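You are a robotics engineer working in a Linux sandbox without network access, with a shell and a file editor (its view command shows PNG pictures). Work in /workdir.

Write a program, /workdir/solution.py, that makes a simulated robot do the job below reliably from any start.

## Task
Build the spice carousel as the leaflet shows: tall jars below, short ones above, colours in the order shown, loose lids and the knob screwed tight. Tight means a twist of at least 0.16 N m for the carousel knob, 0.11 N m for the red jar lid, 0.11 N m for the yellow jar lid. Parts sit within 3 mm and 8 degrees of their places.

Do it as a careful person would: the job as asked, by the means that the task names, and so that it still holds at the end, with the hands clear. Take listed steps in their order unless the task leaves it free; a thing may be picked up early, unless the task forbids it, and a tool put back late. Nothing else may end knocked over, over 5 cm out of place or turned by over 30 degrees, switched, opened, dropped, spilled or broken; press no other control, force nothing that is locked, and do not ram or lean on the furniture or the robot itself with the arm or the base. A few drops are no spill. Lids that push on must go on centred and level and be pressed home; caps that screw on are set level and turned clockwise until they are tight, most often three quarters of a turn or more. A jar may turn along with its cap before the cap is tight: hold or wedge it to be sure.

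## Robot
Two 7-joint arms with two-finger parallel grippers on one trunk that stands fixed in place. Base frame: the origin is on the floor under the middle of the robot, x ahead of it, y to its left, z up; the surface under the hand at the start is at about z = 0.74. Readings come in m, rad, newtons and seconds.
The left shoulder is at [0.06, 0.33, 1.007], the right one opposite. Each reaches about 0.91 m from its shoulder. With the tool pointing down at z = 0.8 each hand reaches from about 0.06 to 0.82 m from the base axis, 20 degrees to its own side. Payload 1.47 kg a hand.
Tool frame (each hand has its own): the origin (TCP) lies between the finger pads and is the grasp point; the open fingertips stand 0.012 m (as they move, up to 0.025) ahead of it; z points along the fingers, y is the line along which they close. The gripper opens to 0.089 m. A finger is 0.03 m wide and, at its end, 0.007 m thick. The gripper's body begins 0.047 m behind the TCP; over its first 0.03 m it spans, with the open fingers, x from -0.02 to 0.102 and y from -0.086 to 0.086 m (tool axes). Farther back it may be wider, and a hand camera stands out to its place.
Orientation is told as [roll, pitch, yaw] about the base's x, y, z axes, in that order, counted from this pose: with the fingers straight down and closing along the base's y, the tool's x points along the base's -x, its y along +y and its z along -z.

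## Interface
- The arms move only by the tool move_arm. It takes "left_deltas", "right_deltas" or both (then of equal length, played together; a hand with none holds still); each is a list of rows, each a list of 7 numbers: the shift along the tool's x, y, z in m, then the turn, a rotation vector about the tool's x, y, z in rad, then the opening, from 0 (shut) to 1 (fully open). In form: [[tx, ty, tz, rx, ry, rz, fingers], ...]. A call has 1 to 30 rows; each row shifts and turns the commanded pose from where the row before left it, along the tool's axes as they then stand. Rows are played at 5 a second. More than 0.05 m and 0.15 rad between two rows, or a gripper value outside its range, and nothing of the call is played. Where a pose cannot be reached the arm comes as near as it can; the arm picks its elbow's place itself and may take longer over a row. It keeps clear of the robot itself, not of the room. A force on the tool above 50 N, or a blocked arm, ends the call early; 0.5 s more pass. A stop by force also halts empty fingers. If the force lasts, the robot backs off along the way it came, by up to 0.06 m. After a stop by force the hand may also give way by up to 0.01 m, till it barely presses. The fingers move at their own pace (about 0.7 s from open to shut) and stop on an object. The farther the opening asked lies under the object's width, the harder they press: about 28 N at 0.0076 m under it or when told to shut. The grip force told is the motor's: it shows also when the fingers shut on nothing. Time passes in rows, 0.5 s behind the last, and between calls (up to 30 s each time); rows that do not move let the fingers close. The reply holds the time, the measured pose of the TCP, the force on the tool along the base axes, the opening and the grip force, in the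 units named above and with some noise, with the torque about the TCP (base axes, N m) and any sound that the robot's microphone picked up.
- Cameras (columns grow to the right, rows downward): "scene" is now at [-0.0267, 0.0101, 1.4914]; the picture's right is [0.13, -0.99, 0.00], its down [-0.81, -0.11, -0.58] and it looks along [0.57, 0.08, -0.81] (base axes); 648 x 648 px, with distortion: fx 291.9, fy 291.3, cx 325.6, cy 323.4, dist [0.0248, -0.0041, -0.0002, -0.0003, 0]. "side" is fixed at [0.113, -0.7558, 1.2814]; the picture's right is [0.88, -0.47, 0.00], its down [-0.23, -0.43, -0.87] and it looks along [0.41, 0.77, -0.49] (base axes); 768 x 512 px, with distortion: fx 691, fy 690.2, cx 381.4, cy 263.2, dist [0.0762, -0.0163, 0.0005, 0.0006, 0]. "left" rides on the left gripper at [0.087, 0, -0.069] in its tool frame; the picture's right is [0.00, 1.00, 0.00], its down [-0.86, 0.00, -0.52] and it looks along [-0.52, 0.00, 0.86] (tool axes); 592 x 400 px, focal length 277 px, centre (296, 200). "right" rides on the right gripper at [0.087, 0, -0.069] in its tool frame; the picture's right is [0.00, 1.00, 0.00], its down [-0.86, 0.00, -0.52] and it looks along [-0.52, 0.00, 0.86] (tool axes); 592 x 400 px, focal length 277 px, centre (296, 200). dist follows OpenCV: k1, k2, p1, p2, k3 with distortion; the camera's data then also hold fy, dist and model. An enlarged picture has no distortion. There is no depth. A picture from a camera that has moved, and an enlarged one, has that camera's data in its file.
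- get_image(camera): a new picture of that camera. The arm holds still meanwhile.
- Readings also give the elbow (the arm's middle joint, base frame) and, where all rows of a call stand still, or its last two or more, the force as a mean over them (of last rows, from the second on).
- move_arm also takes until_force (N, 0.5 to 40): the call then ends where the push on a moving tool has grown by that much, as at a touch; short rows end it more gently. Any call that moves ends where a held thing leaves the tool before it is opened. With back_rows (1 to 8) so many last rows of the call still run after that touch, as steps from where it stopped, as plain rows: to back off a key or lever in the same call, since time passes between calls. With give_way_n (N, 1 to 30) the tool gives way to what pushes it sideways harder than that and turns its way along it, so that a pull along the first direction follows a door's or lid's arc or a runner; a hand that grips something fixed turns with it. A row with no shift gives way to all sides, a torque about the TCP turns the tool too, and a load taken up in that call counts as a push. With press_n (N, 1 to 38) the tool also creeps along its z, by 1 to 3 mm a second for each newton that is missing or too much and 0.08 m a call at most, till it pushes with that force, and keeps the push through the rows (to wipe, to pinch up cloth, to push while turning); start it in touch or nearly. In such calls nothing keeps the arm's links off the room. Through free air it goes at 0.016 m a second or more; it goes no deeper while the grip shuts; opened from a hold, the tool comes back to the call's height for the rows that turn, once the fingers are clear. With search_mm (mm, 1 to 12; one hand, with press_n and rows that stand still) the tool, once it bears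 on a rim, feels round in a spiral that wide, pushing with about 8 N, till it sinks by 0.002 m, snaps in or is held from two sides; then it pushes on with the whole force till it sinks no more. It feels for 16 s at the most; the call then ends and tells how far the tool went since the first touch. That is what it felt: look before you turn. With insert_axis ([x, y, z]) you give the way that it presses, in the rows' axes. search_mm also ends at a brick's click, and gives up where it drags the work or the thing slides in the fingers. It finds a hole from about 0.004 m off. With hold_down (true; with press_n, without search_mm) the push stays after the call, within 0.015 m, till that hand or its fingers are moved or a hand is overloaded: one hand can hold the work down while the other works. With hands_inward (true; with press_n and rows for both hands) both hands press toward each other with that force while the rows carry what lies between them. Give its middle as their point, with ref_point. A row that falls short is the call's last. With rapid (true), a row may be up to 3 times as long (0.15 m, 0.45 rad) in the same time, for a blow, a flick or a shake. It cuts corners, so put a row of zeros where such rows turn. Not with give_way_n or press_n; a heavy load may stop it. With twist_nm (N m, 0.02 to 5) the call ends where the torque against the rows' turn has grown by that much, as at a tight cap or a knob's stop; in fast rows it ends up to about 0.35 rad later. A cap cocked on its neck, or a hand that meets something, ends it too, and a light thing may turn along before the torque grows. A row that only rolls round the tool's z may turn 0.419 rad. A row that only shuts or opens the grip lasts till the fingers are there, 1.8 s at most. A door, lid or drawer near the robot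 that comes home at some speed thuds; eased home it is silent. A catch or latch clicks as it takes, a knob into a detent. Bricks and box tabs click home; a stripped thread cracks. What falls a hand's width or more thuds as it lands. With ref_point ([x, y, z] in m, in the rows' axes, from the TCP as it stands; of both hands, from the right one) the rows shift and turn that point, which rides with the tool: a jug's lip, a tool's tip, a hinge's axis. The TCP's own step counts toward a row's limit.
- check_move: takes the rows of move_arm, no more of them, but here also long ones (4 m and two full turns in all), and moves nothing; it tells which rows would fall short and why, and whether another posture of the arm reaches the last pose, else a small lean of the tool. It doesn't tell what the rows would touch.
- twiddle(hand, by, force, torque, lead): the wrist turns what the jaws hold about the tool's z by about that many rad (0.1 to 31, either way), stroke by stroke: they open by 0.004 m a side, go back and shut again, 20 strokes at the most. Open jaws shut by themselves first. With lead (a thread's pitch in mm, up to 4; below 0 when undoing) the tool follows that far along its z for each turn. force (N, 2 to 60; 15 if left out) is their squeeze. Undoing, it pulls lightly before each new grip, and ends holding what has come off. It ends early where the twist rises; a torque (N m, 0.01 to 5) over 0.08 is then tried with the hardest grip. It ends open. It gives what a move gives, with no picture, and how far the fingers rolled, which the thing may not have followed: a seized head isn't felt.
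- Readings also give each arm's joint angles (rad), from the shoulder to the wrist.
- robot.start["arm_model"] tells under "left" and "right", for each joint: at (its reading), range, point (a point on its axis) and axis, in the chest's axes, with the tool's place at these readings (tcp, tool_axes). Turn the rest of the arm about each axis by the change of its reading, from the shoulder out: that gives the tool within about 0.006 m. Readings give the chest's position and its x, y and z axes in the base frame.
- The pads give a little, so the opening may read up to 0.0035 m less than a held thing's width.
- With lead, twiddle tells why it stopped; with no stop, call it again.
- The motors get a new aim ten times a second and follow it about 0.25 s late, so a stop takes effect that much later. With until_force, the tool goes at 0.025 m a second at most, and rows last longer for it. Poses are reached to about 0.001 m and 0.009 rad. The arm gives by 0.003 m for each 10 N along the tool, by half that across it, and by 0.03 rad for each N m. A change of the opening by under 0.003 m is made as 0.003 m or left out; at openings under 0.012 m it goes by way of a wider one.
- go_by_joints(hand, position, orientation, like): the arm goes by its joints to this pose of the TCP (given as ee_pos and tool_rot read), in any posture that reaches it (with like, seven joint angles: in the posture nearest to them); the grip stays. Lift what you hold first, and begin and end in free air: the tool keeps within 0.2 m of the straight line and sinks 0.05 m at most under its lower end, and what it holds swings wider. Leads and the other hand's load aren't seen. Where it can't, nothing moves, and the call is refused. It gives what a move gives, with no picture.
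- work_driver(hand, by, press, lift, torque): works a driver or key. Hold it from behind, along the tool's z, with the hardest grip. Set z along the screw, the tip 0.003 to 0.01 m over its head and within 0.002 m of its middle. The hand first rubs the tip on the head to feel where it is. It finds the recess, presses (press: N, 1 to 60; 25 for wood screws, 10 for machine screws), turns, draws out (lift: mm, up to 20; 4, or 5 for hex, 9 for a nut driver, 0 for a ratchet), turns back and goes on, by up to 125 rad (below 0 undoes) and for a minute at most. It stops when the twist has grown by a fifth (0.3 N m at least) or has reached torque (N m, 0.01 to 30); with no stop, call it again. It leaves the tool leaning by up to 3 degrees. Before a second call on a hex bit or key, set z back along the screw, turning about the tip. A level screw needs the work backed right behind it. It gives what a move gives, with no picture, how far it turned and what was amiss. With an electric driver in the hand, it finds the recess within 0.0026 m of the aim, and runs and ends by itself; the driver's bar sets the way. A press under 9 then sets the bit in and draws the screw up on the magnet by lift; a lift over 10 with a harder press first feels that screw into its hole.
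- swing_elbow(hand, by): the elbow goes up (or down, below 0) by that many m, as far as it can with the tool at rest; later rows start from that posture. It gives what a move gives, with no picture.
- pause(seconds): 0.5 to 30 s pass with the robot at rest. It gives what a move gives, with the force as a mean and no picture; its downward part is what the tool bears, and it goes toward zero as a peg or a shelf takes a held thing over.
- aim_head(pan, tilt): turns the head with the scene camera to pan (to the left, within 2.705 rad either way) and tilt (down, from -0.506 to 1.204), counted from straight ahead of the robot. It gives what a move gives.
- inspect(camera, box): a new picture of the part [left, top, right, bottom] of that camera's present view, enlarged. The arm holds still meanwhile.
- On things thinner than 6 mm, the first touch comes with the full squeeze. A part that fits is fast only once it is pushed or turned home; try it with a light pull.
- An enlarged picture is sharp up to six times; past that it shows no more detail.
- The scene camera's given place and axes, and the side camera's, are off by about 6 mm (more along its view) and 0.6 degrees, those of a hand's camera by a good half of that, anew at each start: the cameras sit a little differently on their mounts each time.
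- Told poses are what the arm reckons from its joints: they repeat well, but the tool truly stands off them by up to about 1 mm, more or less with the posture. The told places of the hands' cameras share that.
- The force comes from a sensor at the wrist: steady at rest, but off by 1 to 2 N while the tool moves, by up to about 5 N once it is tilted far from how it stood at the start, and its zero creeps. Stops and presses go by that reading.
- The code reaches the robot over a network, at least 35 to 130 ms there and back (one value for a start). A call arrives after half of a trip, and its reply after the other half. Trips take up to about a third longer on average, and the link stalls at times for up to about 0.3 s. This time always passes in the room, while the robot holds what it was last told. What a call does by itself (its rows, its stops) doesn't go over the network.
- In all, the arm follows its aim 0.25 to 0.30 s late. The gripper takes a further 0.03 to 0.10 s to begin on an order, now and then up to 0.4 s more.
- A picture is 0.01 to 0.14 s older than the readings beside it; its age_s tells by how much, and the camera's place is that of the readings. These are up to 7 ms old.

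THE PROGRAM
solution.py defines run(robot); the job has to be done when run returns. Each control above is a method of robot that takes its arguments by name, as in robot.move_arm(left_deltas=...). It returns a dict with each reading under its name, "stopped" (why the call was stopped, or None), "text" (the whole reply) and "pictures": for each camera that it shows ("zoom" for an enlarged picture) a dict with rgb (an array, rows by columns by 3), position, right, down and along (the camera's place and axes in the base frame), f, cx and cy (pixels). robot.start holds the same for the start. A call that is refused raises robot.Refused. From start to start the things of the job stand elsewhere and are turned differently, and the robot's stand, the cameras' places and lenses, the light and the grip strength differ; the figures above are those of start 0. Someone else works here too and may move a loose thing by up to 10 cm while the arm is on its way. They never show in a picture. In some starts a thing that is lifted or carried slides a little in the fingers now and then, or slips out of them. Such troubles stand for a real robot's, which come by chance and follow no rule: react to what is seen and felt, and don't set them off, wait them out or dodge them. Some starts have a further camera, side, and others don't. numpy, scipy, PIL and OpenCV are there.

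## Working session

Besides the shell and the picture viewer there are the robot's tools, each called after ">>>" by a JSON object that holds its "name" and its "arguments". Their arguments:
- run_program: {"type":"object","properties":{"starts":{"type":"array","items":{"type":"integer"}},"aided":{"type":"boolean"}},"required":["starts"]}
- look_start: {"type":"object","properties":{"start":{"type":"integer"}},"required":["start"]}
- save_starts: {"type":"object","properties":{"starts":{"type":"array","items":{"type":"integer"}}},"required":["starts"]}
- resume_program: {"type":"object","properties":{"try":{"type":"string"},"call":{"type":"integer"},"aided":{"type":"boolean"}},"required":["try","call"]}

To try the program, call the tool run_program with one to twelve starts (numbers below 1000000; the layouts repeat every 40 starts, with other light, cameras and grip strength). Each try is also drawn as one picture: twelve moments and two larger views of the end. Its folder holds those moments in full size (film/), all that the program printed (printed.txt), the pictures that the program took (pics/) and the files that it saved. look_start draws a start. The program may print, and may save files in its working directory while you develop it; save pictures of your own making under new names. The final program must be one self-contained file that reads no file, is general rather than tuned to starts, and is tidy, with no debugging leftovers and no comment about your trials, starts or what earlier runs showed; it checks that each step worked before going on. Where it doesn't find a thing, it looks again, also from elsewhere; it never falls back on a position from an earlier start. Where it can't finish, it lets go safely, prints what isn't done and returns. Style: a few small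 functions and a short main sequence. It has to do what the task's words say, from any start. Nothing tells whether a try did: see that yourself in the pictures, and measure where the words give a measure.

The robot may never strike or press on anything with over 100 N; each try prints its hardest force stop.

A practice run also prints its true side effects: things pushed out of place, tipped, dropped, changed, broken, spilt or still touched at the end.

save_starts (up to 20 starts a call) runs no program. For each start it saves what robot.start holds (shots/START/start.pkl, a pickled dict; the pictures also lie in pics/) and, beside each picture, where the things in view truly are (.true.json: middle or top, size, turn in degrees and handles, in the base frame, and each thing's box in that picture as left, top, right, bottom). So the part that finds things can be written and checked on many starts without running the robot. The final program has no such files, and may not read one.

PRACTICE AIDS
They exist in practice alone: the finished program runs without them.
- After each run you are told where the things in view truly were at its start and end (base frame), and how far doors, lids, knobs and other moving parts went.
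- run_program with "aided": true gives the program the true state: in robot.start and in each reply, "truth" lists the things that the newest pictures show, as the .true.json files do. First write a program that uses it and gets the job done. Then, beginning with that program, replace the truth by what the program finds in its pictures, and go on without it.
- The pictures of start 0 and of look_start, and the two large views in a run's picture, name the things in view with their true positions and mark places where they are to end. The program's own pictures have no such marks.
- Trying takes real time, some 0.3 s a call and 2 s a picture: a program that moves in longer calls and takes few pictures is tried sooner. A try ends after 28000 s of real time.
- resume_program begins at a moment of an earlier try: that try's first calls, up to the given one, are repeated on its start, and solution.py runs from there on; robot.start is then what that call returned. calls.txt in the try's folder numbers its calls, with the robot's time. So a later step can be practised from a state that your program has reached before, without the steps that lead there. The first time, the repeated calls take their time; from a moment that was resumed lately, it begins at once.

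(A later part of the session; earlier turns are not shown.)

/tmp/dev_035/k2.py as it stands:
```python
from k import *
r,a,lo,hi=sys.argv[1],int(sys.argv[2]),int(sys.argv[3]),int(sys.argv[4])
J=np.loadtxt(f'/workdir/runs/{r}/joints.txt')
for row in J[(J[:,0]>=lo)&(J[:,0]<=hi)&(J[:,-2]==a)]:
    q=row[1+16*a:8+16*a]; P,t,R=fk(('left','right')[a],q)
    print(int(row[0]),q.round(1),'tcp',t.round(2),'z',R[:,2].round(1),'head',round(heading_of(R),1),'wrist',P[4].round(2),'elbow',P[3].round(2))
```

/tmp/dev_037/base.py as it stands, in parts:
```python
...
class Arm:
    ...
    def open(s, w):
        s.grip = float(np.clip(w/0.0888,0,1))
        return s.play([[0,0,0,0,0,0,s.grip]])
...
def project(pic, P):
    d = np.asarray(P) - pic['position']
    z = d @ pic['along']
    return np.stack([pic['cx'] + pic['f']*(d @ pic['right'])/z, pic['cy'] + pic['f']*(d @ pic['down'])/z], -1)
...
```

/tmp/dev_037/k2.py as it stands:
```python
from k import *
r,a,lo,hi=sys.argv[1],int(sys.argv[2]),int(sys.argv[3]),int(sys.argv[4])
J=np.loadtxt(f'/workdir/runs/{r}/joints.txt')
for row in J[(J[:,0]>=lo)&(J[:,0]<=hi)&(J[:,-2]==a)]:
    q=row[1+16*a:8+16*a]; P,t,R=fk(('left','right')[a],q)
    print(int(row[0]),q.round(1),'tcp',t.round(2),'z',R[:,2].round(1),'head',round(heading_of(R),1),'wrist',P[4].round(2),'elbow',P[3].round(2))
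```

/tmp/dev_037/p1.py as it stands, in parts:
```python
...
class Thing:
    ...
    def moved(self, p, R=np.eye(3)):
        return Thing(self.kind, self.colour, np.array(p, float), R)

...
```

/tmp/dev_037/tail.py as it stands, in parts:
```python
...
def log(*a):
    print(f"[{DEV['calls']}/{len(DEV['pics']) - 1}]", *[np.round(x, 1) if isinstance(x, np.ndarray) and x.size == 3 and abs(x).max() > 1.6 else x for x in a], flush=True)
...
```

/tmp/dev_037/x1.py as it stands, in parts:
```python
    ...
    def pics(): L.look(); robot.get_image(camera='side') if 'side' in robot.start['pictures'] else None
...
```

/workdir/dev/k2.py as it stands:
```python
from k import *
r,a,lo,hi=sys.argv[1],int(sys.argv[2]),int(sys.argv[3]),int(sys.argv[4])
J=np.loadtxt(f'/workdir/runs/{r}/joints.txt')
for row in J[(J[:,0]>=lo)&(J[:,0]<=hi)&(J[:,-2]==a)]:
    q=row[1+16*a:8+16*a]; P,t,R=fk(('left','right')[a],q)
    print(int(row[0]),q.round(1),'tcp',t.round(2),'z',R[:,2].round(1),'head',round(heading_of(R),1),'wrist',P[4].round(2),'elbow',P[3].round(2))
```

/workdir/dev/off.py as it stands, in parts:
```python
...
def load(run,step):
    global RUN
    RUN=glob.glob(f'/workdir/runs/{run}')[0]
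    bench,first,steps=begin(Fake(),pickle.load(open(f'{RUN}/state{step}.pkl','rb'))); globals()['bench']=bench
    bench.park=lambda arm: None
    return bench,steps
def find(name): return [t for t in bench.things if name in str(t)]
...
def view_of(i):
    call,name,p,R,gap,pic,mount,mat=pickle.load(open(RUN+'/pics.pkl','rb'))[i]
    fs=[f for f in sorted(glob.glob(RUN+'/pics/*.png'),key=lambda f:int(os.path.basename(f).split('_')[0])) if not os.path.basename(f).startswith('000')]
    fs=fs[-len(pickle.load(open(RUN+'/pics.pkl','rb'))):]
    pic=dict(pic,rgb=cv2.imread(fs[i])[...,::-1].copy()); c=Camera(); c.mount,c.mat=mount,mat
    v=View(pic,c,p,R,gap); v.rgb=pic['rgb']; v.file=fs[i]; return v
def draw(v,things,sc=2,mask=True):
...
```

View /workdir/runs/037_start9/film.png

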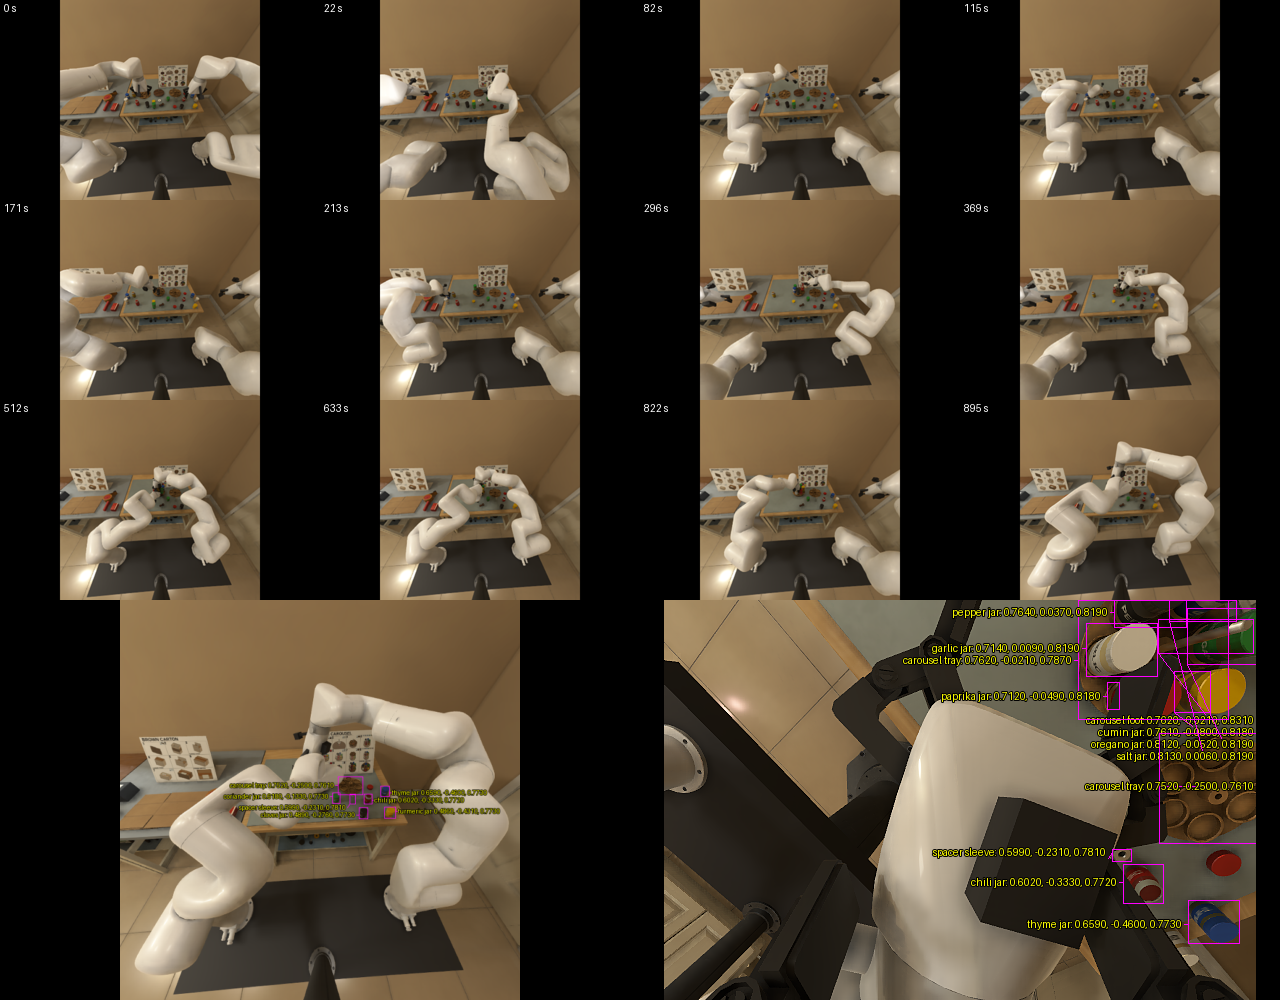

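```bash
cd /workdir; grep -B9 -m1 "arm falls short" runs/037_start15/log.txt | cut -c1-200; cd dev; python3 k2.py 037_start15 1 722 738; cd ..;  grep -B11 "arm falls short" runs/037_start19/log.txt | tail -12| cut -c1-200; cd dev; python3 k2.py 037_start19 0 1388 1396; cd ..; grep -h -A3 -E "lowered True \[.* (4[0-9]|14[0-9]|13)\.[0-9] *\]" runs/037*/log.txt | cut -c1-420; echo; for d in runs/037*; do echo $(basename $d) $(grep -c Replan $d/log.txt) $(grep -c "swing refused" $d/log.txt) $(grep -c "swung" $d/log.txt) $(grep -c "  ! " $d/log.txt) $(grep -c "set aside" $d/log.txt) $(grep -c "strayed" $d/log.txt); done
```

```text
== 17 short jars call 719 clock 1128.5 real 864
[719/115] costs green 0.33 yellow 0.23 red inf black 0.36
[719/115] take yellow short jar [ 0.5179 -0.1263  0.773 ] right hold 1 head 0.52 0.64 cost 0.0 0.02
[734/117]    in hand 1.06 [ 0.3002 -0.8084  0.7031] [0.0105 0.0112 0.0064] 0.0419
[734/117]    refit wood tray 0.95 [-0.6  0.7] -0.6 [0.7373 0.0517 0.872 ] [-0.026 -0.041] 0.376
   ! 735 right ['(row 2: joint 1 at its end (1 is at the shoulder); short by 0.027 m and 0.0 rad)']
   ! 736 right ['(row 1: joint 1 at its end (1 is at the shoulder); short by 0.025 m and 0.0 rad)']
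   ! 737 right ['(row 1: joint 1 at its end (1 is at the shoulder); short by 0.024 m and 0.0 rad)']
   ! 738 right ['(row 1: joint 1 at its end (1 is at the shoulder); short by 0.022 m and 0.0 rad)']
Trouble: the right arm falls short
723 [ 0.5  0.1  0.   2.5  1.2 -0.  -1.2] tcp [ 0.51 -0.13  0.84] z [ 0.5  0.3 -0.9] head 0.5 wrist [ 0.34 -0.15  1.04] elbow [ 0.14 -0.28  1.29]
726 [ 0.8  0.1 -0.2  2.5  0.9 -0.1 -0.8] tcp [ 0.51 -0.13  0.84] z [ 0.5  0.2 -0.9] head 0.4 wrist [ 0.32 -0.15  1.02] elbow [ 0.13 -0.27  1.29]
727 [ 0.   0.3  0.6  2.5  0.9 -0.4 -0.8] tcp [ 0.5  -0.13  0.79] z [ 0.5  0.2 -0.9] head 0.4 wrist [ 0.32 -0.15  0.97] elbow [ 0.2  -0.3   1.27]
728 [ 0.   0.3  0.6  2.5  0.9 -0.3 -0.8] tcp [ 0.51 -0.13  0.79] z [ 0.5  0.2 -0.9] head 0.4 wrist [ 0.32 -0.15  0.97] elbow [ 0.2  -0.3   1.27]
729 [ 0.   0.4  0.6  2.5  0.8 -0.4 -0.8] tcp [ 0.51 -0.13  0.79] z [ 0.5  0.2 -0.8] head 0.4 wrist [ 0.32 -0.15  0.97] elbow [ 0.2  -0.3   1.27]
730 [ 0.   0.3  0.6  2.5  0.9 -0.3 -0.8] tcp [ 0.51 -0.13  0.79] z [ 0.5  0.2 -0.9] head 0.4 wrist [ 0.32 -0.15  0.97] elbow [ 0.2  -0.3   1.27]
731 [ 0.   0.3  0.6  2.5  0.9 -0.3 -0.8] tcp [ 0.51 -0.13  0.79] z [ 0.5  0.2 -0.9] head 0.4 wrist [ 0.32 -0.15  0.97] elbow [ 0.2  -0.3   1.27]
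732 [ 0.3  0.2  0.3  2.5  1.  -0.2 -0.9] tcp [ 0.5  -0.13  0.82] z [ 0.5  0.2 -0.9] head 0.4 wrist [ 0.33 -0.14  1.01] elbow [ 0.16 -0.28  1.28]
733 [ 3.1 -1.  -2.   1.1 -1.   0.9  0.3] tcp [0.74 0.05 1.  ] z [ 0.4  0.3 -0.8] head 0.6 wrist [ 0.59 -0.08  1.16] elbow [ 0.32 -0.31  1.14]
735 [ 3.1 -1.3 -1.6  1.  -1.5  1.1  0.4] tcp [0.74 0.08 0.98] z [ 0.4  0.3 -0.8] head 0.6 wrist [ 0.6  -0.06  1.15] elbow [ 0.35 -0.3   1.09]
736 [ 3.1 -1.3 -1.6  1.  -1.5  1.1  0.4] tcp [0.74 0.08 0.98] z [ 0.4  0.3 -0.8] head 0.6 wrist [ 0.6  -0.06  1.15] elbow [ 0.35 -0.3   1.09]
737 [ 3.1 -1.3 -1.6  1.1 -1.5  1.1  0.4] tcp [0.74 0.08 0.98] z [ 0.4  0.3 -0.8] head 0.6 wrist [ 0.6  -0.06  1.14] elbow [ 0.35 -0.3   1.09]
738 [ 3.1 -1.3 -1.6  1.1 -1.6  1.1  0.4] tcp [0.73 0.08 0.98] z [ 0.4  0.3 -0.8] head 0.6 wrist [ 0.6  -0.06  1.14] elbow [ 0.35 -0.3   1.08]
[1375/223]    refit wood tray 0.82 [ 0.5 -0.5] -0.1 [0.746  0.0102 0.872 ] [-0.004  0.   ] 3.139
[1375/223] offset -0.007
== 25 knob call 1375 clock 1948.9 real 1362
[1380/224]    refit wood tray 0.89 [-0.6  0.4] 0.0 [0.7453 0.0106 0.872 ] [-0.021  0.006] 3.135
[1380/224]    refit wood foot 0.89 [-0.1  0.9] -0.0 [0.7448 0.0116 0.746 ] [-0.  0.] -0.0
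[1380/224] take wood knob [0.5349 0.0012 0.776 ] left hold 0 head -0.52 -0.26 cost 0.0 0.0
[1392/226]    in hand 0.91 [-0.3457 -0.3151  1.0173] [0.0024 0.0074 0.0024] 0.0323
   ! 1393 left ['(row 1: joint 7 at its end (1 is at the shoulder); short by 0.013 m and 0.0 rad)']
   ! 1394 left ['(row 1: joint 7 at its end (1 is at the shoulder); short by 0.016 m and 0.0 rad)']
   ! 1395 left ['(row 1: joint 7 at its end (1 is at the shoulder); short by 0.032 m and 0.0 rad)']
   ! 1396 left ['(row 1: the arm is stretched; short by 0.031 m and 0.0 rad)']
Trouble: the left arm falls short
1388 [-0.2  0.6  0.7  2.1 -2.6  0.2  2.2] tcp [0.53 0.01 0.81] z [ 0.6 -0.4 -0.7] head -0.7 wrist [0.45 0.14 1.01] elbow [0.25 0.33 1.24]
1389 [-0.2  0.6  0.7  2.1 -2.6  0.2  2.2] tcp [0.53 0.01 0.81] z [ 0.6 -0.4 -0.7] head -0.7 wrist [0.45 0.14 1.01] elbow [0.25 0.33 1.24]
1390 [-0.1  0.5  0.6  2.1 -2.5  0.1  2.2] tcp [0.53 0.01 0.84] z [ 0.6 -0.4 -0.7] head -0.7 wrist [0.45 0.14 1.04] elbow [0.23 0.32 1.25]
1391 [ 0.6  1.1 -1.3  0.5 -1.9 -1.1  3. ] tcp [0.73 0.06 1.01] z [ 0.7 -0.2 -0.7] head -0.3 wrist [0.62 0.1  1.24] elbow [0.31 0.21 1.12]
1393 [ 0.6  1.2 -1.4  0.4 -1.8 -1.1  3. ] tcp [0.73 0.05 1.01] z [ 0.7 -0.2 -0.7] head -0.3 wrist [0.62 0.09 1.24] elbow [0.31 0.21 1.12]
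1394 [ 0.6  1.2 -1.4  0.4 -1.8 -1.1  3.1] tcp [0.73 0.05 1.01] z [ 0.7 -0.2 -0.7] head -0.3 wrist [0.62 0.09 1.24] elbow [0.31 0.22 1.11]
1395 [ 0.6  1.2 -1.4  0.5 -1.8 -1.1  3. ] tcp [0.73 0.05 1.01] z [ 0.7 -0.2 -0.7] head -0.3 wrist [0.62 0.09 1.24] elbow [0.31 0.21 1.12]
1396 [ 0.6  1.2 -1.4  0.5 -1.8 -1.1  3. ] tcp [0.73 0.05 1.01] z [ 0.7 -0.2 -0.7] head -0.3 wrist [0.61 0.09 1.24] elbow [0.31 0.21 1.12]
[628/108]    lowered True [-0.1  0.2 43.7] [ 0.6  0.1 -0.8]
   ! 629 right ['the right tool went since the first touch: [-0.0024, -0.0011, -0.0438]']
[629/108]    felt 43.80000000000006 st touch: [-0.0024, -0.0011, -0.0438]
chest position: [0.0001, -0.0001, 1.0069]
--
[51/16]    lowered True [ 1.2 -0.5 13.3] [ 3.9 -2.2 -1.2]
[52/16]    lowered False [ 1.1 -0.4  2.9] [ 5.9 -2.7  1.4]
[56/17]    refit white ring 1.09 [ 0.6 -0.1] 0.5 [0.7458 0.0114 0.764 ] [-0.006  0.003] -0.253
== 1 lower tray call 56 clock 94.2 real 165
--
[619/93]    lowered True [ 0.3  0.3 43.9] [ 0.4  0.8 -1.1]
   ! 620 right ['the right tool went since the first touch: [-0.0004, -0.0003, -0.0135]']
[620/93]    felt 43.69999999999996  first touch: [-0.0004, -0.0003, -0.0135]
chest position: [0.0001, -0.0, 1.007]
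--
[79/20]    lowered True [  0.5  -0.2 142.4] [-0.3  0.1 -1.2]
[80/20]    felt 79.29999999999993 _joint angles: [-0.599, -0.691, -0.07, 2.473, 0.112, 0.988, -0.408]
right_elbow: [-0.063, -0.25, 1.2661]
left joints allow a turn about the tool's z of: [4.189, -3.665]
--
[650/119]    lowered True [-0.2  0.5 42.5] [ 0.1  0.1 -0.5]
   ! 651 right ['the right tool went since the first touch: [-0.0011, -0.0011, -0.0236]']
[651/119]    felt 42.50000000000009 e first touch: [-0.0011, -0.0011, -0.0236]
chest position: [-0.0, -0.0, 1.0069]

037_start10 0 6 6 13 2 0
037_start11 1 0 3 0 0 0
037_start12 0 0 5 1 0 0
037_start15 1 0 4 6 0 0
037_start17 0 2 2 0 0 0
037_start18 0 0 5 0 0 0
037_start19 0 4 5 15 0 0
037_start5 1 0 4 1 2 0
037_start6 0 0 4 2 0 0
037_start7 1 2 3 1 0 0
037_start8 0 0 3 0 0 0
037_start9 1 4 4 124 0 0
```

```bash
cd /workdir; for s in 15 7; do echo start $s; grep -A4 "held thing left" runs/037_start$s/log.txt | grep -E "confirm|resurvey|take" | cut -c1-140; done; python3 - <<'E'
import numpy as np
for s,a,rs in ((15,0,((118,125),(185,190))),(7,1,((690,698),))):
    J=np.loadtxt(f'runs/037_start{s}/joints.txt')
    for lo,hi in rs:
        print(s,[(int(r[0]),*map(float,r[8+16*a:11+16*a])) for r in J if lo<=r[0]<=hi])
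E
grep -h "strayed" runs/037*/log.txt | head; grep -h "lid on?" runs/037*/log.txt | sed 's/.*on?//' | tr '\n' ' '; grep -h riders runs/037*/log.txt | tr ' ' '\n' | grep -E '^[01]\.' | sort | head -8 | tr '\n' ' '; grep -h "tight after" runs/037*/log.txt | awk '{printf "%s ", $4}'
```

```text
start 15
[126/25] resurvey
[150/37]    confirm blue tall jar 0.07 [ -7.6   1.9 -47.3] 0.0 white
[191/41] resurvey
[215/53]    confirm wood knob 1.0 [-0.5  5.4 -0.1] 1.451 wood
start 7
[699/124] resurvey
[723/136]    confirm black short jar 0.17 [  -6.5   -3.5 -160. ] 0.0 white
15 [(118, 0.631, 0.455, 0.822), (119, 0.631, 0.455, 0.822), (120, 0.631, 0.455, 0.851), (121, 0.711, 0.272, 0.869), (122, 0.711, 0.272, 0.869), (123, 0.711, 0.273, 0.919), (124, 0.711, 0.273, 0.919), (125, 0.609, 0.281, 1.0)]
15 [(185, 0.585, 0.323, 0.825), (186, 0.584, 0.323, 0.855), (187, 0.585, 0.323, 0.857), (188, 0.584, 0.323, 0.905), (189, 0.584, 0.323, 0.905), (190, 0.584, 0.323, 0.999)]
7 [(690, 0.532, -0.223, 0.795), (691, 0.533, -0.222, 0.794), (692, 0.533, -0.222, 0.794), (693, 0.533, -0.222, 0.824), (694, 0.532, -0.221, 0.954), (695, 0.532, -0.221, 0.954), (696, 0.532, -0.221, 1.004), (697, 0.532, -0.221, 1.004), (698, 0.532, -0.221, 1.01)]
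 [0.96 0.49]  [1.07 0.68]  [1.07 0.64]  [1.05 0.59]  [1.06 0.66]  [1.01 0.65]  [1.12 0.54]  [1.03 0.65]  [1.04 0.57]  [0.91 0.7 ]  [1.13 0.65]  [1.04 0.51]  [1.04 0.56]  [1.04 0.71]  [1.1 0.6]  [0.96 0.56]  [1.03 0.6 ]  [1.05 0.59]  [1.01 0.64]  [1.12 0.64]  [1.07 0.68]  [1.19 0.6 ]  [1.13 0.68]  [0.94 0.72]  [1.1  0.49]  [1.12 0.66]  [1.12 0.79]  [1.13 0.77]  [1.12 0.74]  [1.07 0.68]  [1.02 0.68]  [1.08 0.72]  [1.04 0.63]  [1.07 0.66] 0.60 0.67 0.68 0.70 0.74 0.74 0.74 0.75 6.31 0.07 6.45 0.06 6.32 38.07 6.31 6.32 6.33 37.67 6.33 6.33 6.3 37.49 6.34 6.32 6.2 37.58 6.34 6.3 6.24 2.36 6.37 6.32 6.32 38.01 6.46 0.09 6.33 0.05 6.33 8.32 6.34 6.47 6.21 37.54 6.5 6.28 6.33 6.56 6.5 37.51 6.38 6.39 6.44 37.88 6.3 6.35 0.07 
```

```bash
cd /workdir; grep -A14 "== 26" runs/037_start19/log.txt | cut -c1-150; grep -A12 "== 25" runs/037_start19/log.txt | head -0;  grep -B12 "== 26" runs/037_start19/log.txt | cut -c1-150; grep -A12 "== 26" runs/037_start8/log.txt | cut -c1-150;
```

```text
== 26 knob call 1458 clock 2066.4 real 1413
[1458/241] knob right 0 1.5707963267948966
[1463/242]    refit wood tray 0.95 [-0.1 -1.1] -0.2 [0.7446 0.0106 0.872 ] [-0.021  0.001] 3.135
[1475/242]    stroke 2.67 True 0.163 [-1.7  1.5  0.5] 0.0328 0.9694
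[1485/242]    stroke 5.61 True 0.217 [-0.8  1.7  0.6] 0.0328 0.9679
[1491/242]    stroke 6.72 True 0.183 [-2.   0.8  0.6] 0.0319 0.9684
[1498/242] tight after 8.32
== 27 last check of the colours call 1501 clock 2147.5 real 1461
[1506/243]    refit wood tray 0.79 [0.8 0.5] -0.1 [0.745  0.0109 0.772 ] [ 0.006 -0.006] -3.117
[1506/243]    refit wood tray 0.93 [ 0.7 -0.5] -0.5 [0.7453 0.0101 0.872 ] [-0.006  0.004] 3.124
[1506/243] offset 0.042
[1506/243] turn 0.042 by yellow short jar right 0
[1511/244]    refit wood tray 1.01 [0.1 0.1] -0.1 [0.7454 0.0101 0.872 ] [-0.028  0.007] 3.135
[1511/244]    refit yellow short jar 1.04 [-0.3  1. ] -0.3 [ 0.7152 -0.0393  0.8765] [-0.009  0.012] 3.134
[1522/245]    refit wood tray 1.03 [-0.6  0.3] 0.3 [0.7448 0.0104 0.872 ] [-0.011 -0.   ] -3.126
   ! 1394 left ['(row 1: joint 7 at its end (1 is at the shoulder); short by 0.016 m and 0.0 rad)']
   ! 1395 left ['(row 1: joint 7 at its end (1 is at the shoulder); short by 0.032 m and 0.0 rad)']
   ! 1396 left ['(row 1: the arm is stretched; short by 0.031 m and 0.0 rad)']
Trouble: the left arm falls short
[1405/226] resurvey
[1429/238]    refit wood tray 0.73 [-0.1 -1.2] -0.4 [0.7451 0.0103 0.872 ] [-0.013  0.002] 3.138
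[1429/238]    riders blue 1.00 yellow 0.95 white 1.06 green 1.02 black 0.76 red 0.93
[1434/239]    refit wood tray 0.98 [-0.4  0.4] -0.7 [0.7447 0.0108 0.872 ] [-0.016 -0.   ] 3.133
[1434/239]    refit wood foot 0.76 [0.  0.9] -0.0 [0.7444 0.0116 0.746 ] [-0.  0.] -0.0
[1434/239] take wood knob [0.5354 0.0013 0.776 ] right hold 0 head 0.79 0.52 cost 0.0 0.0
[1449/241]    in hand 1.03 [-0.2231 -0.1424  0.2781] [0.0047 0.     0.0047] 0.0328
[1454/241]    lowered False [ 0.4887 -0.2734  0.7007] [-3.6 -1.6  3.5]
== 26 knob call 1458 clock 2066.4 real 1413
== 26 knob call 906 clock 1376.2 real 1092
[906/128] knob left 0 2.356194490192345
[911/129]    refit wood tray 0.96 [-0.3  1.2] 0.2 [ 0.6537 -0.0107  0.872 ] [-0.003  0.   ] -2.322
[961/129]    stroke 25.92 False 0.063 [ 5.2 -3.  -2.4] 0.0321 0.9657
[972/129]    stroke 32.99 False 0.014 [ 5.1 -3.3 -2.7] 0.0328 0.9637
[981/129]    stroke 37.71 True -0.223 [-2.   1.6  3.2] 0.0328 0.9625
[989/129]    stroke 37.88 True 0.278 [ 0.2 -1.1  3.1] 0.0321 0.9625
[990/129] tight after 37.88
== 27 last check of the colours call 993 clock 1609.7 real 1237
[998/130]    refit wood tray 0.85 [-0.6 -1.5] -0.6 [ 0.6532 -0.012   0.772 ] [-0.005 -0.005] -2.312
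[998/130]    refit wood tray 0.9 [-0.2  0. ] -0.6 [ 0.6535 -0.0107  0.872 ] [-0.005 -0.003] -2.321
[998/130] offset 0.009
DONE troubles 0 resurveys 2
```

```bash
cd /workdir; grep -A22 "== 25" runs/037_start15/log.txt | cut -c1-150; for s in 5 7 8 10 11 12 17 18; do grep -A12 "== 25" runs/037_start$s/log.txt | grep -E "take wood|in hand|lowered|set aside|refit wood foot" | cut -c1-120 | tail -4; echo; done; cd dev; cat > e13.py <<'E'
from off import *
out=[]
for run in ('037_start19','037_start15','037_start8'):
    bench,_=load(run,27); k,=find('knob'); n=len(pickle.load(open(f'../runs/{run}/pics.pkl','rb')))
    i=int([l for l in open(f'../runs/{run}/log.txt') if 'offset' in l][-1].split(']')[0].split('/')[1])
    v=view_of(i); k=k.moved(np.r_[bench.foot.p[:2],.902])
    im=draw(v,[k],4,False); x,y=(v.project(k.middle)*4).astype(int); im=cv2.copyMakeBorder(im,300,300,300,300,0); out.append(im[y+50:y+600,x+100:x+500])
cv2.imwrite('../a.png',np.hstack(out))
E
python3 e13.py
```

```text
== 25 knob call 1061 clock 1654.5 real 1202
[1067/172]    refit wood tray 0.95 [-0.6  0.2] 0.5 [0.7382 0.0498 0.872 ] [0.009 0.006] -3.084
[1067/172]    refit wood foot 0.66 [-0.8  0.5] -0.0 [0.7376 0.0505 0.746 ] [0. 0.] -0.0
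[1067/172] take wood knob [0.5831 0.1144 0.7606] left hold 0 head -3.01 -0.52 cost 0.3 0.0
[1094/176]    in hand 1.01 [-0.3394 -0.2785  0.1112] [0.0015 0.0003 0.0015] 0.0323
[1099/176]    lowered True [ 0.7261 -0.8837  0.5627] [ 0.4 -0.1  1.1]
== 26 knob call 1103 clock 1718.4 real 1224
[1103/176] knob left 0 1.5707963267948966
[1108/177]    refit wood tray 0.88 [ 1.  -0.6] -0.6 [0.7385 0.0498 0.872 ] [0.003 0.011] -3.088
[1190/177]    stroke 37.32 True -0.197 [-0.5 -1.5  0.1] 0.0317 0.9616
[1200/177]    stroke 37.58 True 0.323 [-0.2 -0.5  0.2] 0.0317 0.9619
[1201/177] tight after 37.58
== 27 last check of the colours call 1204 clock 1983.8 real 1380
[1209/178]    refit wood tray 0.71 [-1.2  0.6] -1.0 [0.7371 0.0502 0.772 ] [0.016 0.019] -3.089
[1209/178]    refit wood tray 0.9 [ 0.3 -0.4] 0.4 [0.7387 0.0495 0.872 ] [ 0.003 -0.006] -3.085
[1209/178] offset -0.005
DONE troubles 3 resurveys 5
[1133/170]    in hand 1.07 [ 0.6  0.2 -1.8] [-0.     -0.0211 -0.0003] 0.0323
[1138/170]    lowered False [-0.2  0.  -1.7] [-0.1 -0.7 -0.7]
[1147/172]    refit wood foot 0.85 [-0.6 -0.5] -0.0 [0.735  0.0416 0.746 ] [-0. -0.] -0.0
[1147/172] take wood knob [ 0.4991 -0.0001  0.7585] left hold 0 head -3.16 -0.79 cost 0.28 0.01

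[1042/180]    refit wood foot 0.82 [1.  0.4] 0.0 [0.6867 0.0566 0.746 ] [0. 0.] -0.0
[1042/180] take wood knob [0.4831 0.3948 0.7611] left hold 0 head -4.03 -0.26 cost 0.5 0.0
[1066/184]    in hand 1.01 [-0.1705  0.0273  0.2066] [-0.0027 -0.0022 -0.0027] 0.0324
[1071/184]    lowered False [ 0.0372 -0.5177  0.5408] [-0.3 -0.5  2.9]

[873/124]    refit wood foot 0.92 [ 0.  -0.5] -0.0 [ 0.6539 -0.0119  0.746 ] [-0. -0.] -0.0
[873/124] take wood knob [0.4618 0.0234 0.7618] left hold 0 head -2.23 -0.79 cost 0.12 0.0
[897/128]    in hand 1.03 [-0.9923  0.17    0.6238] [ 0.0006 -0.0115  0.0007] 0.0323
[902/128]    lowered False [-0.0906  0.4119  0.4591] [-0.9  0.5  3.4]

[1339/202]    refit wood foot 0.8 [-0.5 -1.1] -0.0 [ 0.7484 -0.0127  0.746 ] [ 0. -0.] 0.0
[1339/202] take wood knob [0.5194 0.0015 0.7579] right hold 0 head -3.13 0.79 cost 0.28 0.01
[1366/206]    in hand 0.98 [-0.5718  0.123   0.0451] [-0.007  -0.0099 -0.0069] 0.0328
[1371/206]    lowered False [ 0.4379  0.2193 -0.5522] [1.8 1.1 2.2]

[936/149]    refit wood foot 0.79 [ 0.2 -0.8] -0.0 [0.7303 0.0744 0.746 ] [ 0. -0.] 0.0
[936/149] take wood knob [0.5016 0.0623 0.7609] left hold 0 head -2.43 -0.52 cost 0.15 0.0
[960/153]    in hand 0.96 [ 0.5155 -0.0596  0.4068] [ 0.0006 -0.0059  0.0006] 0.0319
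[965/153]    lowered True [-0.2806  0.1232 -0.1491] [-0.3  0.4 -0.2]

[1109/188]    refit wood foot 0.82 [ 0.2 -0.5] -0.0 [0.6943 0.1277 0.746 ] [ 0. -0.] 0.0
[1109/188] take wood knob [0.4824 0.1636 0.7611] left hold 0 head -3.02 -0.52 cost 0.3 0.0
[1136/192]    in hand 0.88 [ 0.0009 -0.2345  1.4839] [0.001  0.0026 0.001 ] 0.032
[1141/192]    lowered True [-0.689   0.1185  0.6914] [ 2.1 -0.6  0.8]

[929/141]    refit wood foot 0.8 [-0.2  0.4] -0.0 [0.6911 0.0461 0.746 ] [0. 0.] -0.0
[929/141] take wood knob [0.4866 0.0467 0.7616] right hold 0 head -4.19 0.79 cost 0.07 0.0
[954/145]    in hand 1.0 [-0.4865 -0.0465 -0.3986] [-0.0021 -0.009  -0.002 ] 0.0324
[959/145]    lowered True [0.3389 0.0839 0.8578] [2.4 0.7 0.7]

[943/134]    refit wood foot 0.8 [1.2 0.1] -0.0 [ 0.7465 -0.0441  0.746 ] [ 0. -0.] 0.0
[943/134] take wood knob [ 0.4811 -0.2059  0.7611] right hold 0 head -1.67 0.26 cost 0.17 0.0
[966/138]    in hand 1.03 [-0.6332 -0.4246  0.4017] [0.0064 0.0016 0.0064] 0.0323
[971/138]    lowered True [-0.171  -0.2748  0.7752] [-0.3 -0.1  1.3]
```

View /workdir/a.png

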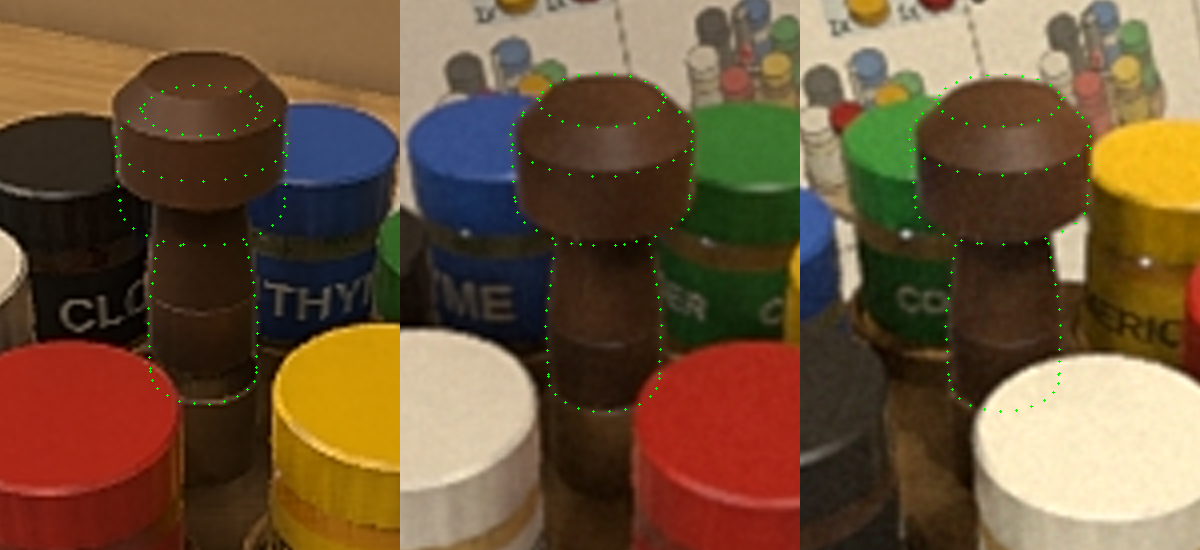

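```bash
cd /workdir; grep -A14 "== 26" runs/037_start12/log.txt | cut -c1-150; cd dev; python3 k2.py 037_start12 0 1140 1180 | awk 'NR%3==0' | head -12;  python3 k2.py 037_start19 1 1454 1499 | awk 'NR%3==0'; sed -n '/^1463/,/^1499/p' ../runs/037_start19/calls.txt | awk '{printf "%s ", $2}'
```

```text
== 26 knob call 1145 clock 1674.3 real 1225
[1145/192] knob left 1 2.356194490192345
[1150/193]    refit wood tray 0.95 [-0.7  0.4] -0.3 [0.6939 0.1278 0.872 ] [-0.005  0.009] -3.124
[1157/193]    stroke 1.29 True -0.117 [ 3.9 -2.9  0.6] 0.032 0.9718
[1167/193]    stroke 2.3 True -0.081 [3.8 0.2 1.1] 0.0328 0.9729
[1171/193]    stroke 2.33 False 0.008 [6.4 0.  0.6] 0.0328 0.9726
[1173/193]    stroke 3.46 True -0.104 [ 2.3 -1.6  0.5] 0.0328 0.9724
[1182/193]    stroke 4.69 True -0.129 [ 2.2 -1.4  0.3] 0.0328 0.9722
[1188/193]    stroke 5.81 True -0.116 [ 3.2 -0.6  0.5] 0.0323 0.9715
[1193/193]    stroke 7.13 True -0.159 [ 2.3 -2.   0.3] 0.032 0.9711
[1198/193]    stroke 8.05 True -0.105 [2.3 0.2 0.7] 0.0328 0.9709
[1203/193]    stroke 8.08 False 0.021 [5.7 0.2 0.6] 0.0328 0.9713
[1205/193]    stroke 9.28 True -0.106 [ 2.  -2.7  0.7] 0.0328 0.9711
[1210/193]    stroke 10.61 True -0.146 [ 2.2 -0.7  0.6] 0.0328 0.9706
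[1215/193]    stroke 11.82 True -0.127 [ 2.6 -0.5  1.6] 0.0323 0.9707
1142 [-0.2  0.3  0.5  1.9  0.8  0.4 -1.3] tcp [0.69 0.14 0.97] z [ 0.5 -0.5 -0.7] head -0.8 wrist [0.5  0.23 1.13] elbow [0.2  0.33 1.27]
1145 [-0.2  0.3  0.4  1.9  0.7  0.5 -1.2] tcp [0.69 0.14 1.02] z [ 0.5 -0.5 -0.7] head -0.8 wrist [0.5  0.23 1.17] elbow [0.18 0.33 1.28]
1149 [ 0.7  0.5 -0.3  1.4 -0.4  1.1  1.4] tcp [0.69 0.12 1.01] z [ 0.4  0.4 -0.9] head 0.8 wrist [0.53 0.08 1.21] elbow [0.21 0.23 1.24]
1154 [ 0.7  0.5 -0.3  1.5 -0.4  1.   1.4] tcp [0.69 0.12 0.97] z [ 0.4  0.4 -0.9] head 0.8 wrist [0.53 0.08 1.18] elbow [0.22 0.22 1.24]
1157 [ 0.   0.3  0.3  1.9  0.1  0.4 -0.4] tcp [0.69 0.13 0.97] z [ 0.5 -0.3 -0.8] head -0.5 wrist [0.51 0.21 1.14] elbow [0.2  0.31 1.27]
1160 [ 0.7  0.5 -0.3  1.5 -0.4  1.   1.4] tcp [0.69 0.12 0.97] z [ 0.4  0.4 -0.9] head 0.7 wrist [0.53 0.08 1.18] elbow [0.22 0.22 1.24]
1163 [ 0.7  0.5 -0.3  1.5 -0.5  1.   1.4] tcp [0.69 0.12 0.97] z [ 0.4  0.4 -0.9] head 0.7 wrist [0.53 0.08 1.18] elbow [0.22 0.22 1.24]
1166 [ 0.7  0.5 -0.3  1.5 -0.4  1.   1.4] tcp [0.69 0.12 0.97] z [ 0.4  0.3 -0.9] head 0.7 wrist [0.53 0.08 1.18] elbow [0.22 0.22 1.24]
1169 [ 0.7  0.5 -0.3  1.4 -0.4  1.   1.4] tcp [0.69 0.12 0.97] z [ 0.4  0.4 -0.9] head 0.8 wrist [0.54 0.08 1.18] elbow [0.22 0.22 1.23]
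1172 [ 0.7  0.5 -0.3  1.5 -0.5  1.   1.4] tcp [0.69 0.12 0.97] z [ 0.4  0.4 -0.9] head 0.7 wrist [0.53 0.08 1.18] elbow [0.22 0.22 1.24]
1175 [ 0.7  0.5 -0.3  1.4 -0.4  1.   1.4] tcp [0.69 0.12 0.97] z [ 0.4  0.4 -0.9] head 0.7 wrist [0.54 0.08 1.18] elbow [0.22 0.22 1.23]
1178 [ 0.7  0.5 -0.3  1.5 -0.5  1.   1.4] tcp [0.69 0.12 0.97] z [ 0.4  0.4 -0.9] head 0.7 wrist [0.53 0.08 1.18] elbow [0.22 0.22 1.24]
1456 [ 1.1  0.8 -0.8  1.6  0.6  0.3 -0.1] tcp [0.73 0.01 0.97] z [ 0.7  0.2 -0.7] head 0.2 wrist [ 0.51 -0.03  1.09] elbow [ 0.19 -0.14  1.19]
1459 [ 2.5  0.4 -2.   2.3  0.4  0.3 -0. ] tcp [ 0.55 -0.08  1.06] z [ 0.7  0.2 -0.7] head 0.2 wrist [ 0.33 -0.13  1.18] elbow [ 0.01 -0.23  1.28]
1465 [ 0.6  0.7 -0.4  1.3  1.1  0.9 -1.4] tcp [ 0.74 -0.    0.97] z [ 0.3  0.6 -0.7] head 1.1 wrist [ 0.6  -0.13  1.14] elbow [ 0.26 -0.22  1.2 ]
1468 [ 0.6  0.7 -0.4  1.3  1.1  0.9 -1.4] tcp [ 0.74 -0.    0.97] z [ 0.3  0.6 -0.7] head 1.1 wrist [ 0.59 -0.13  1.14] elbow [ 0.26 -0.22  1.2 ]
1471 [ 0.6  0.7 -0.4  1.3  1.1  0.9 -1.4] tcp [0.74 0.   0.97] z [ 0.3  0.6 -0.7] head 1.1 wrist [ 0.59 -0.13  1.14] elbow [ 0.26 -0.22  1.2 ]
1474 [ 0.6  0.7 -0.3  1.3  1.1  0.9 -1.4] tcp [ 0.74 -0.    0.97] z [ 0.3  0.6 -0.7] head 1.1 wrist [ 0.6  -0.14  1.14] elbow [ 0.26 -0.22  1.2 ]
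1477 [ 0.5  0.7 -0.3  1.3  1.1  0.8 -1.4] tcp [ 0.74 -0.    0.97] z [ 0.3  0.6 -0.7] head 1.1 wrist [ 0.59 -0.14  1.14] elbow [ 0.26 -0.23  1.2 ]
1480 [ 0.5  0.7 -0.3  1.3  1.   0.8 -1.4] tcp [0.74 0.   0.97] z [ 0.3  0.6 -0.7] head 1.1 wrist [ 0.59 -0.13  1.14] elbow [ 0.26 -0.23  1.2 ]
1483 [ 0.5  0.7 -0.3  1.3  1.   0.8 -1.4] tcp [ 0.74 -0.    0.97] z [ 0.3  0.6 -0.7] head 1.1 wrist [ 0.59 -0.14  1.13] elbow [ 0.26 -0.23  1.2 ]
1486 [ 0.5  0.7 -0.2  1.3  1.   0.8 -1.4] tcp [0.74 0.   0.97] z [ 0.3  0.6 -0.7] head 1.1 wrist [ 0.6  -0.14  1.13] elbow [ 0.27 -0.24  1.2 ]
1489 [ 0.5  0.7 -0.2  1.3  1.   0.8 -1.4] tcp [ 0.74 -0.    0.97] z [ 0.3  0.6 -0.7] head 1.1 wrist [ 0.59 -0.14  1.13] elbow [ 0.26 -0.24  1.2 ]
1492 [ 0.4  0.7 -0.1  1.3  1.   0.8 -1.4] tcp [ 0.74 -0.    0.97] z [ 0.3  0.6 -0.7] head 1.1 wrist [ 0.59 -0.14  1.13] elbow [ 0.27 -0.24  1.2 ]
1495 [ 0.4  0.7 -0.1  1.3  1.   0.8 -1.4] tcp [ 0.74 -0.    0.97] z [ 0.3  0.6 -0.7] head 1.1 wrist [ 0.59 -0.14  1.13] elbow [ 0.27 -0.24  1.2 ]
1498 [ 1.3  1.2 -1.3  1.2  0.5  0.9  0.9] tcp [0.73 0.02 0.97] z [ 0.6 -0.3 -0.7] head -0.4 wrist [0.52 0.05 1.11] elbow [ 0.19 -0.08  1.11]
2079.3 2080.3 2081.7 2082.7 2083.7 2084.7 2088.9 2092.5 2096.0 2098.8 2099.8 2100.8 2102.1 2103.3 2104.3 2109.3 2112.9 2113.9 2118.0 2121.3 2122.3 2123.7 2125.0 2126.0 2129.9 2132.8 2133.8 2135.2 2136.6 2137.6 2143.4 2144.3 2145.1 2146.3 2147.5 2149.5 2153.2 
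```

```bash
cd /workdir; sed -n '/== 26/,$p' runs/037_start12/log.txt | cut -c1-120 | tail -n +16 | head -40; grep -h -B3 "tight after 2.36" runs/037*/log.txt | cut -c1-150; grep -h "stroke" runs/037_start{5,7,10,11,17,18}/log.txt | awk '$3>7' | cut -c1-100 | head -50
```

```text
[1220/193]    stroke 13.15 True -0.105 [ 2.  -1.9  0.3] 0.0328 0.9699
[1225/193]    stroke 14.28 True -0.115 [ 2.  -1.2  0.3] 0.032 0.9697
[1230/193]    stroke 15.69 True -0.141 [ 1.9 -1.8  0.5] 0.0323 0.9693
[1235/193]    stroke 17.01 True -0.099 [ 1.7 -2.7  0.4] 0.0323 0.9693
[1240/193]    stroke 18.24 True -0.122 [2.6 0.2 0.3] 0.0328 0.9688
[1244/193]    stroke 19.27 True -0.118 [2.6 0.1 0.5] 0.0328 0.9687
[1248/193]    stroke 20.39 True -0.12 [ 2.1 -0.9  0.2] 0.0328 0.9688
[1253/193]    stroke 21.3 True -0.052 [ 2.4 -0.1  0.5] 0.0323 0.9687
[1258/193]    stroke 21.33 False 0.031 [ 7.3 -1.2  0.5] 0.0328 0.968
[1263/193]    stroke 22.23 True -0.135 [3.9 0.  1.7] 0.0328 0.9686
[1267/193]    stroke 23.55 True -0.131 [1.8 0.3 0.4] 0.0328 0.9689
[1272/193]    stroke 23.57 False 0.044 [6.1 0.2 1.4] 0.0323 0.9685
[1274/193]    stroke 24.56 True -0.126 [3.  0.1 0.4] 0.0323 0.9677
[1281/193]    stroke 25.79 True -0.116 [ 2.6 -1.8  0.6] 0.0323 0.9676
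[1288/193]    stroke 27.11 True -0.097 [ 2.5 -1.8  0.3] 0.032 0.9677
[1293/193]    stroke 28.22 True -0.124 [2.2 0.7 0.4] 0.0328 0.9672
[1297/193]    stroke 29.46 True -0.105 [ 1.9 -1.6  0.4] 0.0328 0.9668
[1301/193]    stroke 30.77 True -0.105 [ 1.9 -2.1  0.3] 0.032 0.9661
[1311/193]    stroke 31.99 True -0.132 [ 0.9 -1.4  0.4] 0.0328 0.9659
[1316/193]    stroke 33.32 True -0.134 [ 3.  -1.7  0.4] 0.032 0.9658
[1320/193]    stroke 34.34 True -0.103 [ 2.  -1.2  0.5] 0.0328 0.9662
[1328/193]    stroke 35.45 True -0.112 [2.6 0.5 0.3] 0.0328 0.9659
[1337/193]    stroke 36.78 True -0.076 [ 1.1 -2.3  0.5] 0.0328 0.9655
[1342/193]    stroke 37.21 True -0.24 [2.2 2.  0.6] 0.032 0.965
[1355/193]    stroke 37.49 True 0.441 [ 4.7 -1.9  0.3] 0.0323 0.9651
[1356/193] tight after 37.49
== 27 last check of the colours call 1359 clock 2065.1 real 1440
[1364/194]    refit wood tray 0.68 [ 0.7 -0.5] -1.1 [0.6944 0.1271 0.772 ] [0.009 0.017] -3.122
[1364/194]    refit wood tray 0.93 [0.4 0.3] -0.5 [0.6943 0.128  0.872 ] [-0.     0.009] -3.138
[1364/194] offset 0.016
DONE troubles 4 resurveys 6
== 26 knob call 963 clock 1394.2 real 1068
[963/145] knob left 0 2.356194490192345
[969/146]    refit wood tray 0.85 [-0.2 -0.2] 0.2 [0.6911 0.0459 0.872 ] [-0.009  0.007] -2.307
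[976/146] tight after 2.36
[1277/177]    stroke 37.48 True -0.318 [ 0.9  1.1 -1. ] 0.032 0.963
[1281/177]    stroke 37.54 True 0.316 [ 0.9 -1.4  1.1] 0.0327 0.9624
[1106/185]    stroke 9.0 True -0.02 [1.4 2.  0.8] 0.032 0.971
[1113/185]    stroke 11.1 True -0.018 [3.3 1.9 0.8] 0.0324 0.9702
[1118/185]    stroke 13.03 True -0.071 [2.1 2.7 0.7] 0.0324 0.9696
[1123/185]    stroke 15.12 True -0.046 [0.6 2.7 0.6] 0.0328 0.9692
[1129/185]    stroke 17.4 True 0.026 [ 3.2 -1.   0.7] 0.0328 0.9692
[1140/185]    stroke 22.04 True -0.004 [2.1 0.2 0.7] 0.0328 0.9689
[1147/185]    stroke 24.23 True 0.024 [1.1 0.8 0.7] 0.0324 0.9675
[1154/185]    stroke 26.62 True 0.106 [1.5 1.8 1.6] 0.032 0.9677
[1159/185]    stroke 28.74 True 0.025 [-0.2  3.7  0.4] 0.0328 0.9661
[1167/185]    stroke 33.27 True 0.001 [4.1 1.1 0.7] 0.032 0.9652
[1173/185]    stroke 35.48 True 0.011 [2.7 0.6 0.8] 0.032 0.9657
[1179/185]    stroke 37.43 True -0.102 [-0.3  0.8  0.7] 0.032 0.9653
[1184/185]    stroke 37.51 True 0.263 [ 2.  -3.3 -1.1] 0.0328 0.9654
[1413/207]    stroke 9.19 True 0.043 [0.8 0.2 0.5] 0.032 0.9679
[1435/207]    stroke 17.14 False 0.042 [ 5.1 -0.8  0. ] 0.032 0.9664
[1448/207]    stroke 21.86 False -0.039 [5.5 0.5 0.6] 0.032 0.9655
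[1464/207]    stroke 28.09 True -0.078 [0.6 0.7 0.5] 0.032 0.9642
[1489/207]    stroke 37.83 True -0.129 [-1.4  1.2  0.7] 0.0328 0.961
[1501/207]    stroke 38.07 True 0.281 [2.5 1.5 3. ] 0.032 0.9618
[1067/154]    stroke 37.49 True -0.112 [ 2.1  0.1 -1.1] 0.0328 0.9647
[1075/154]    stroke 37.67 True 0.279 [ 2.5 -1.8 -0.8] 0.0325 0.964
[1012/139]    stroke 8.84 True 0.099 [ 0.1 -0.2  1.3] 0.0328 0.9676
[1016/139]    stroke 10.44 True 0.138 [-0.4 -0.8  0.7] 0.0319 0.9678
[1024/139]    stroke 11.89 True 0.104 [0.  0.3 0.5] 0.0319 0.9676
[1031/139]    stroke 13.24 True 0.207 [-0.2 -0.5  0.6] 0.0319 0.9669
[1041/139]    stroke 16.35 True 0.171 [-0.6 -0.3  0.9] 0.0328 0.9667
[1072/139]    stroke 27.47 True 0.128 [-0.6  0.1  0.8] 0.0328 0.9643
[1085/139]    stroke 33.68 True 0.192 [-1.1 -0.1  0.7] 0.0328 0.9632
[1097/139]    stroke 37.58 True -0.187 [-1.6 -0.5  1. ] 0.0319 0.9629
[1109/139]    stroke 37.76 True -0.135 [2.7 2.8 1.1] 0.0323 0.9629
[1122/139]    stroke 38.01 True 0.288 [-0.9  0.4  1.1] 0.0319 0.962
```

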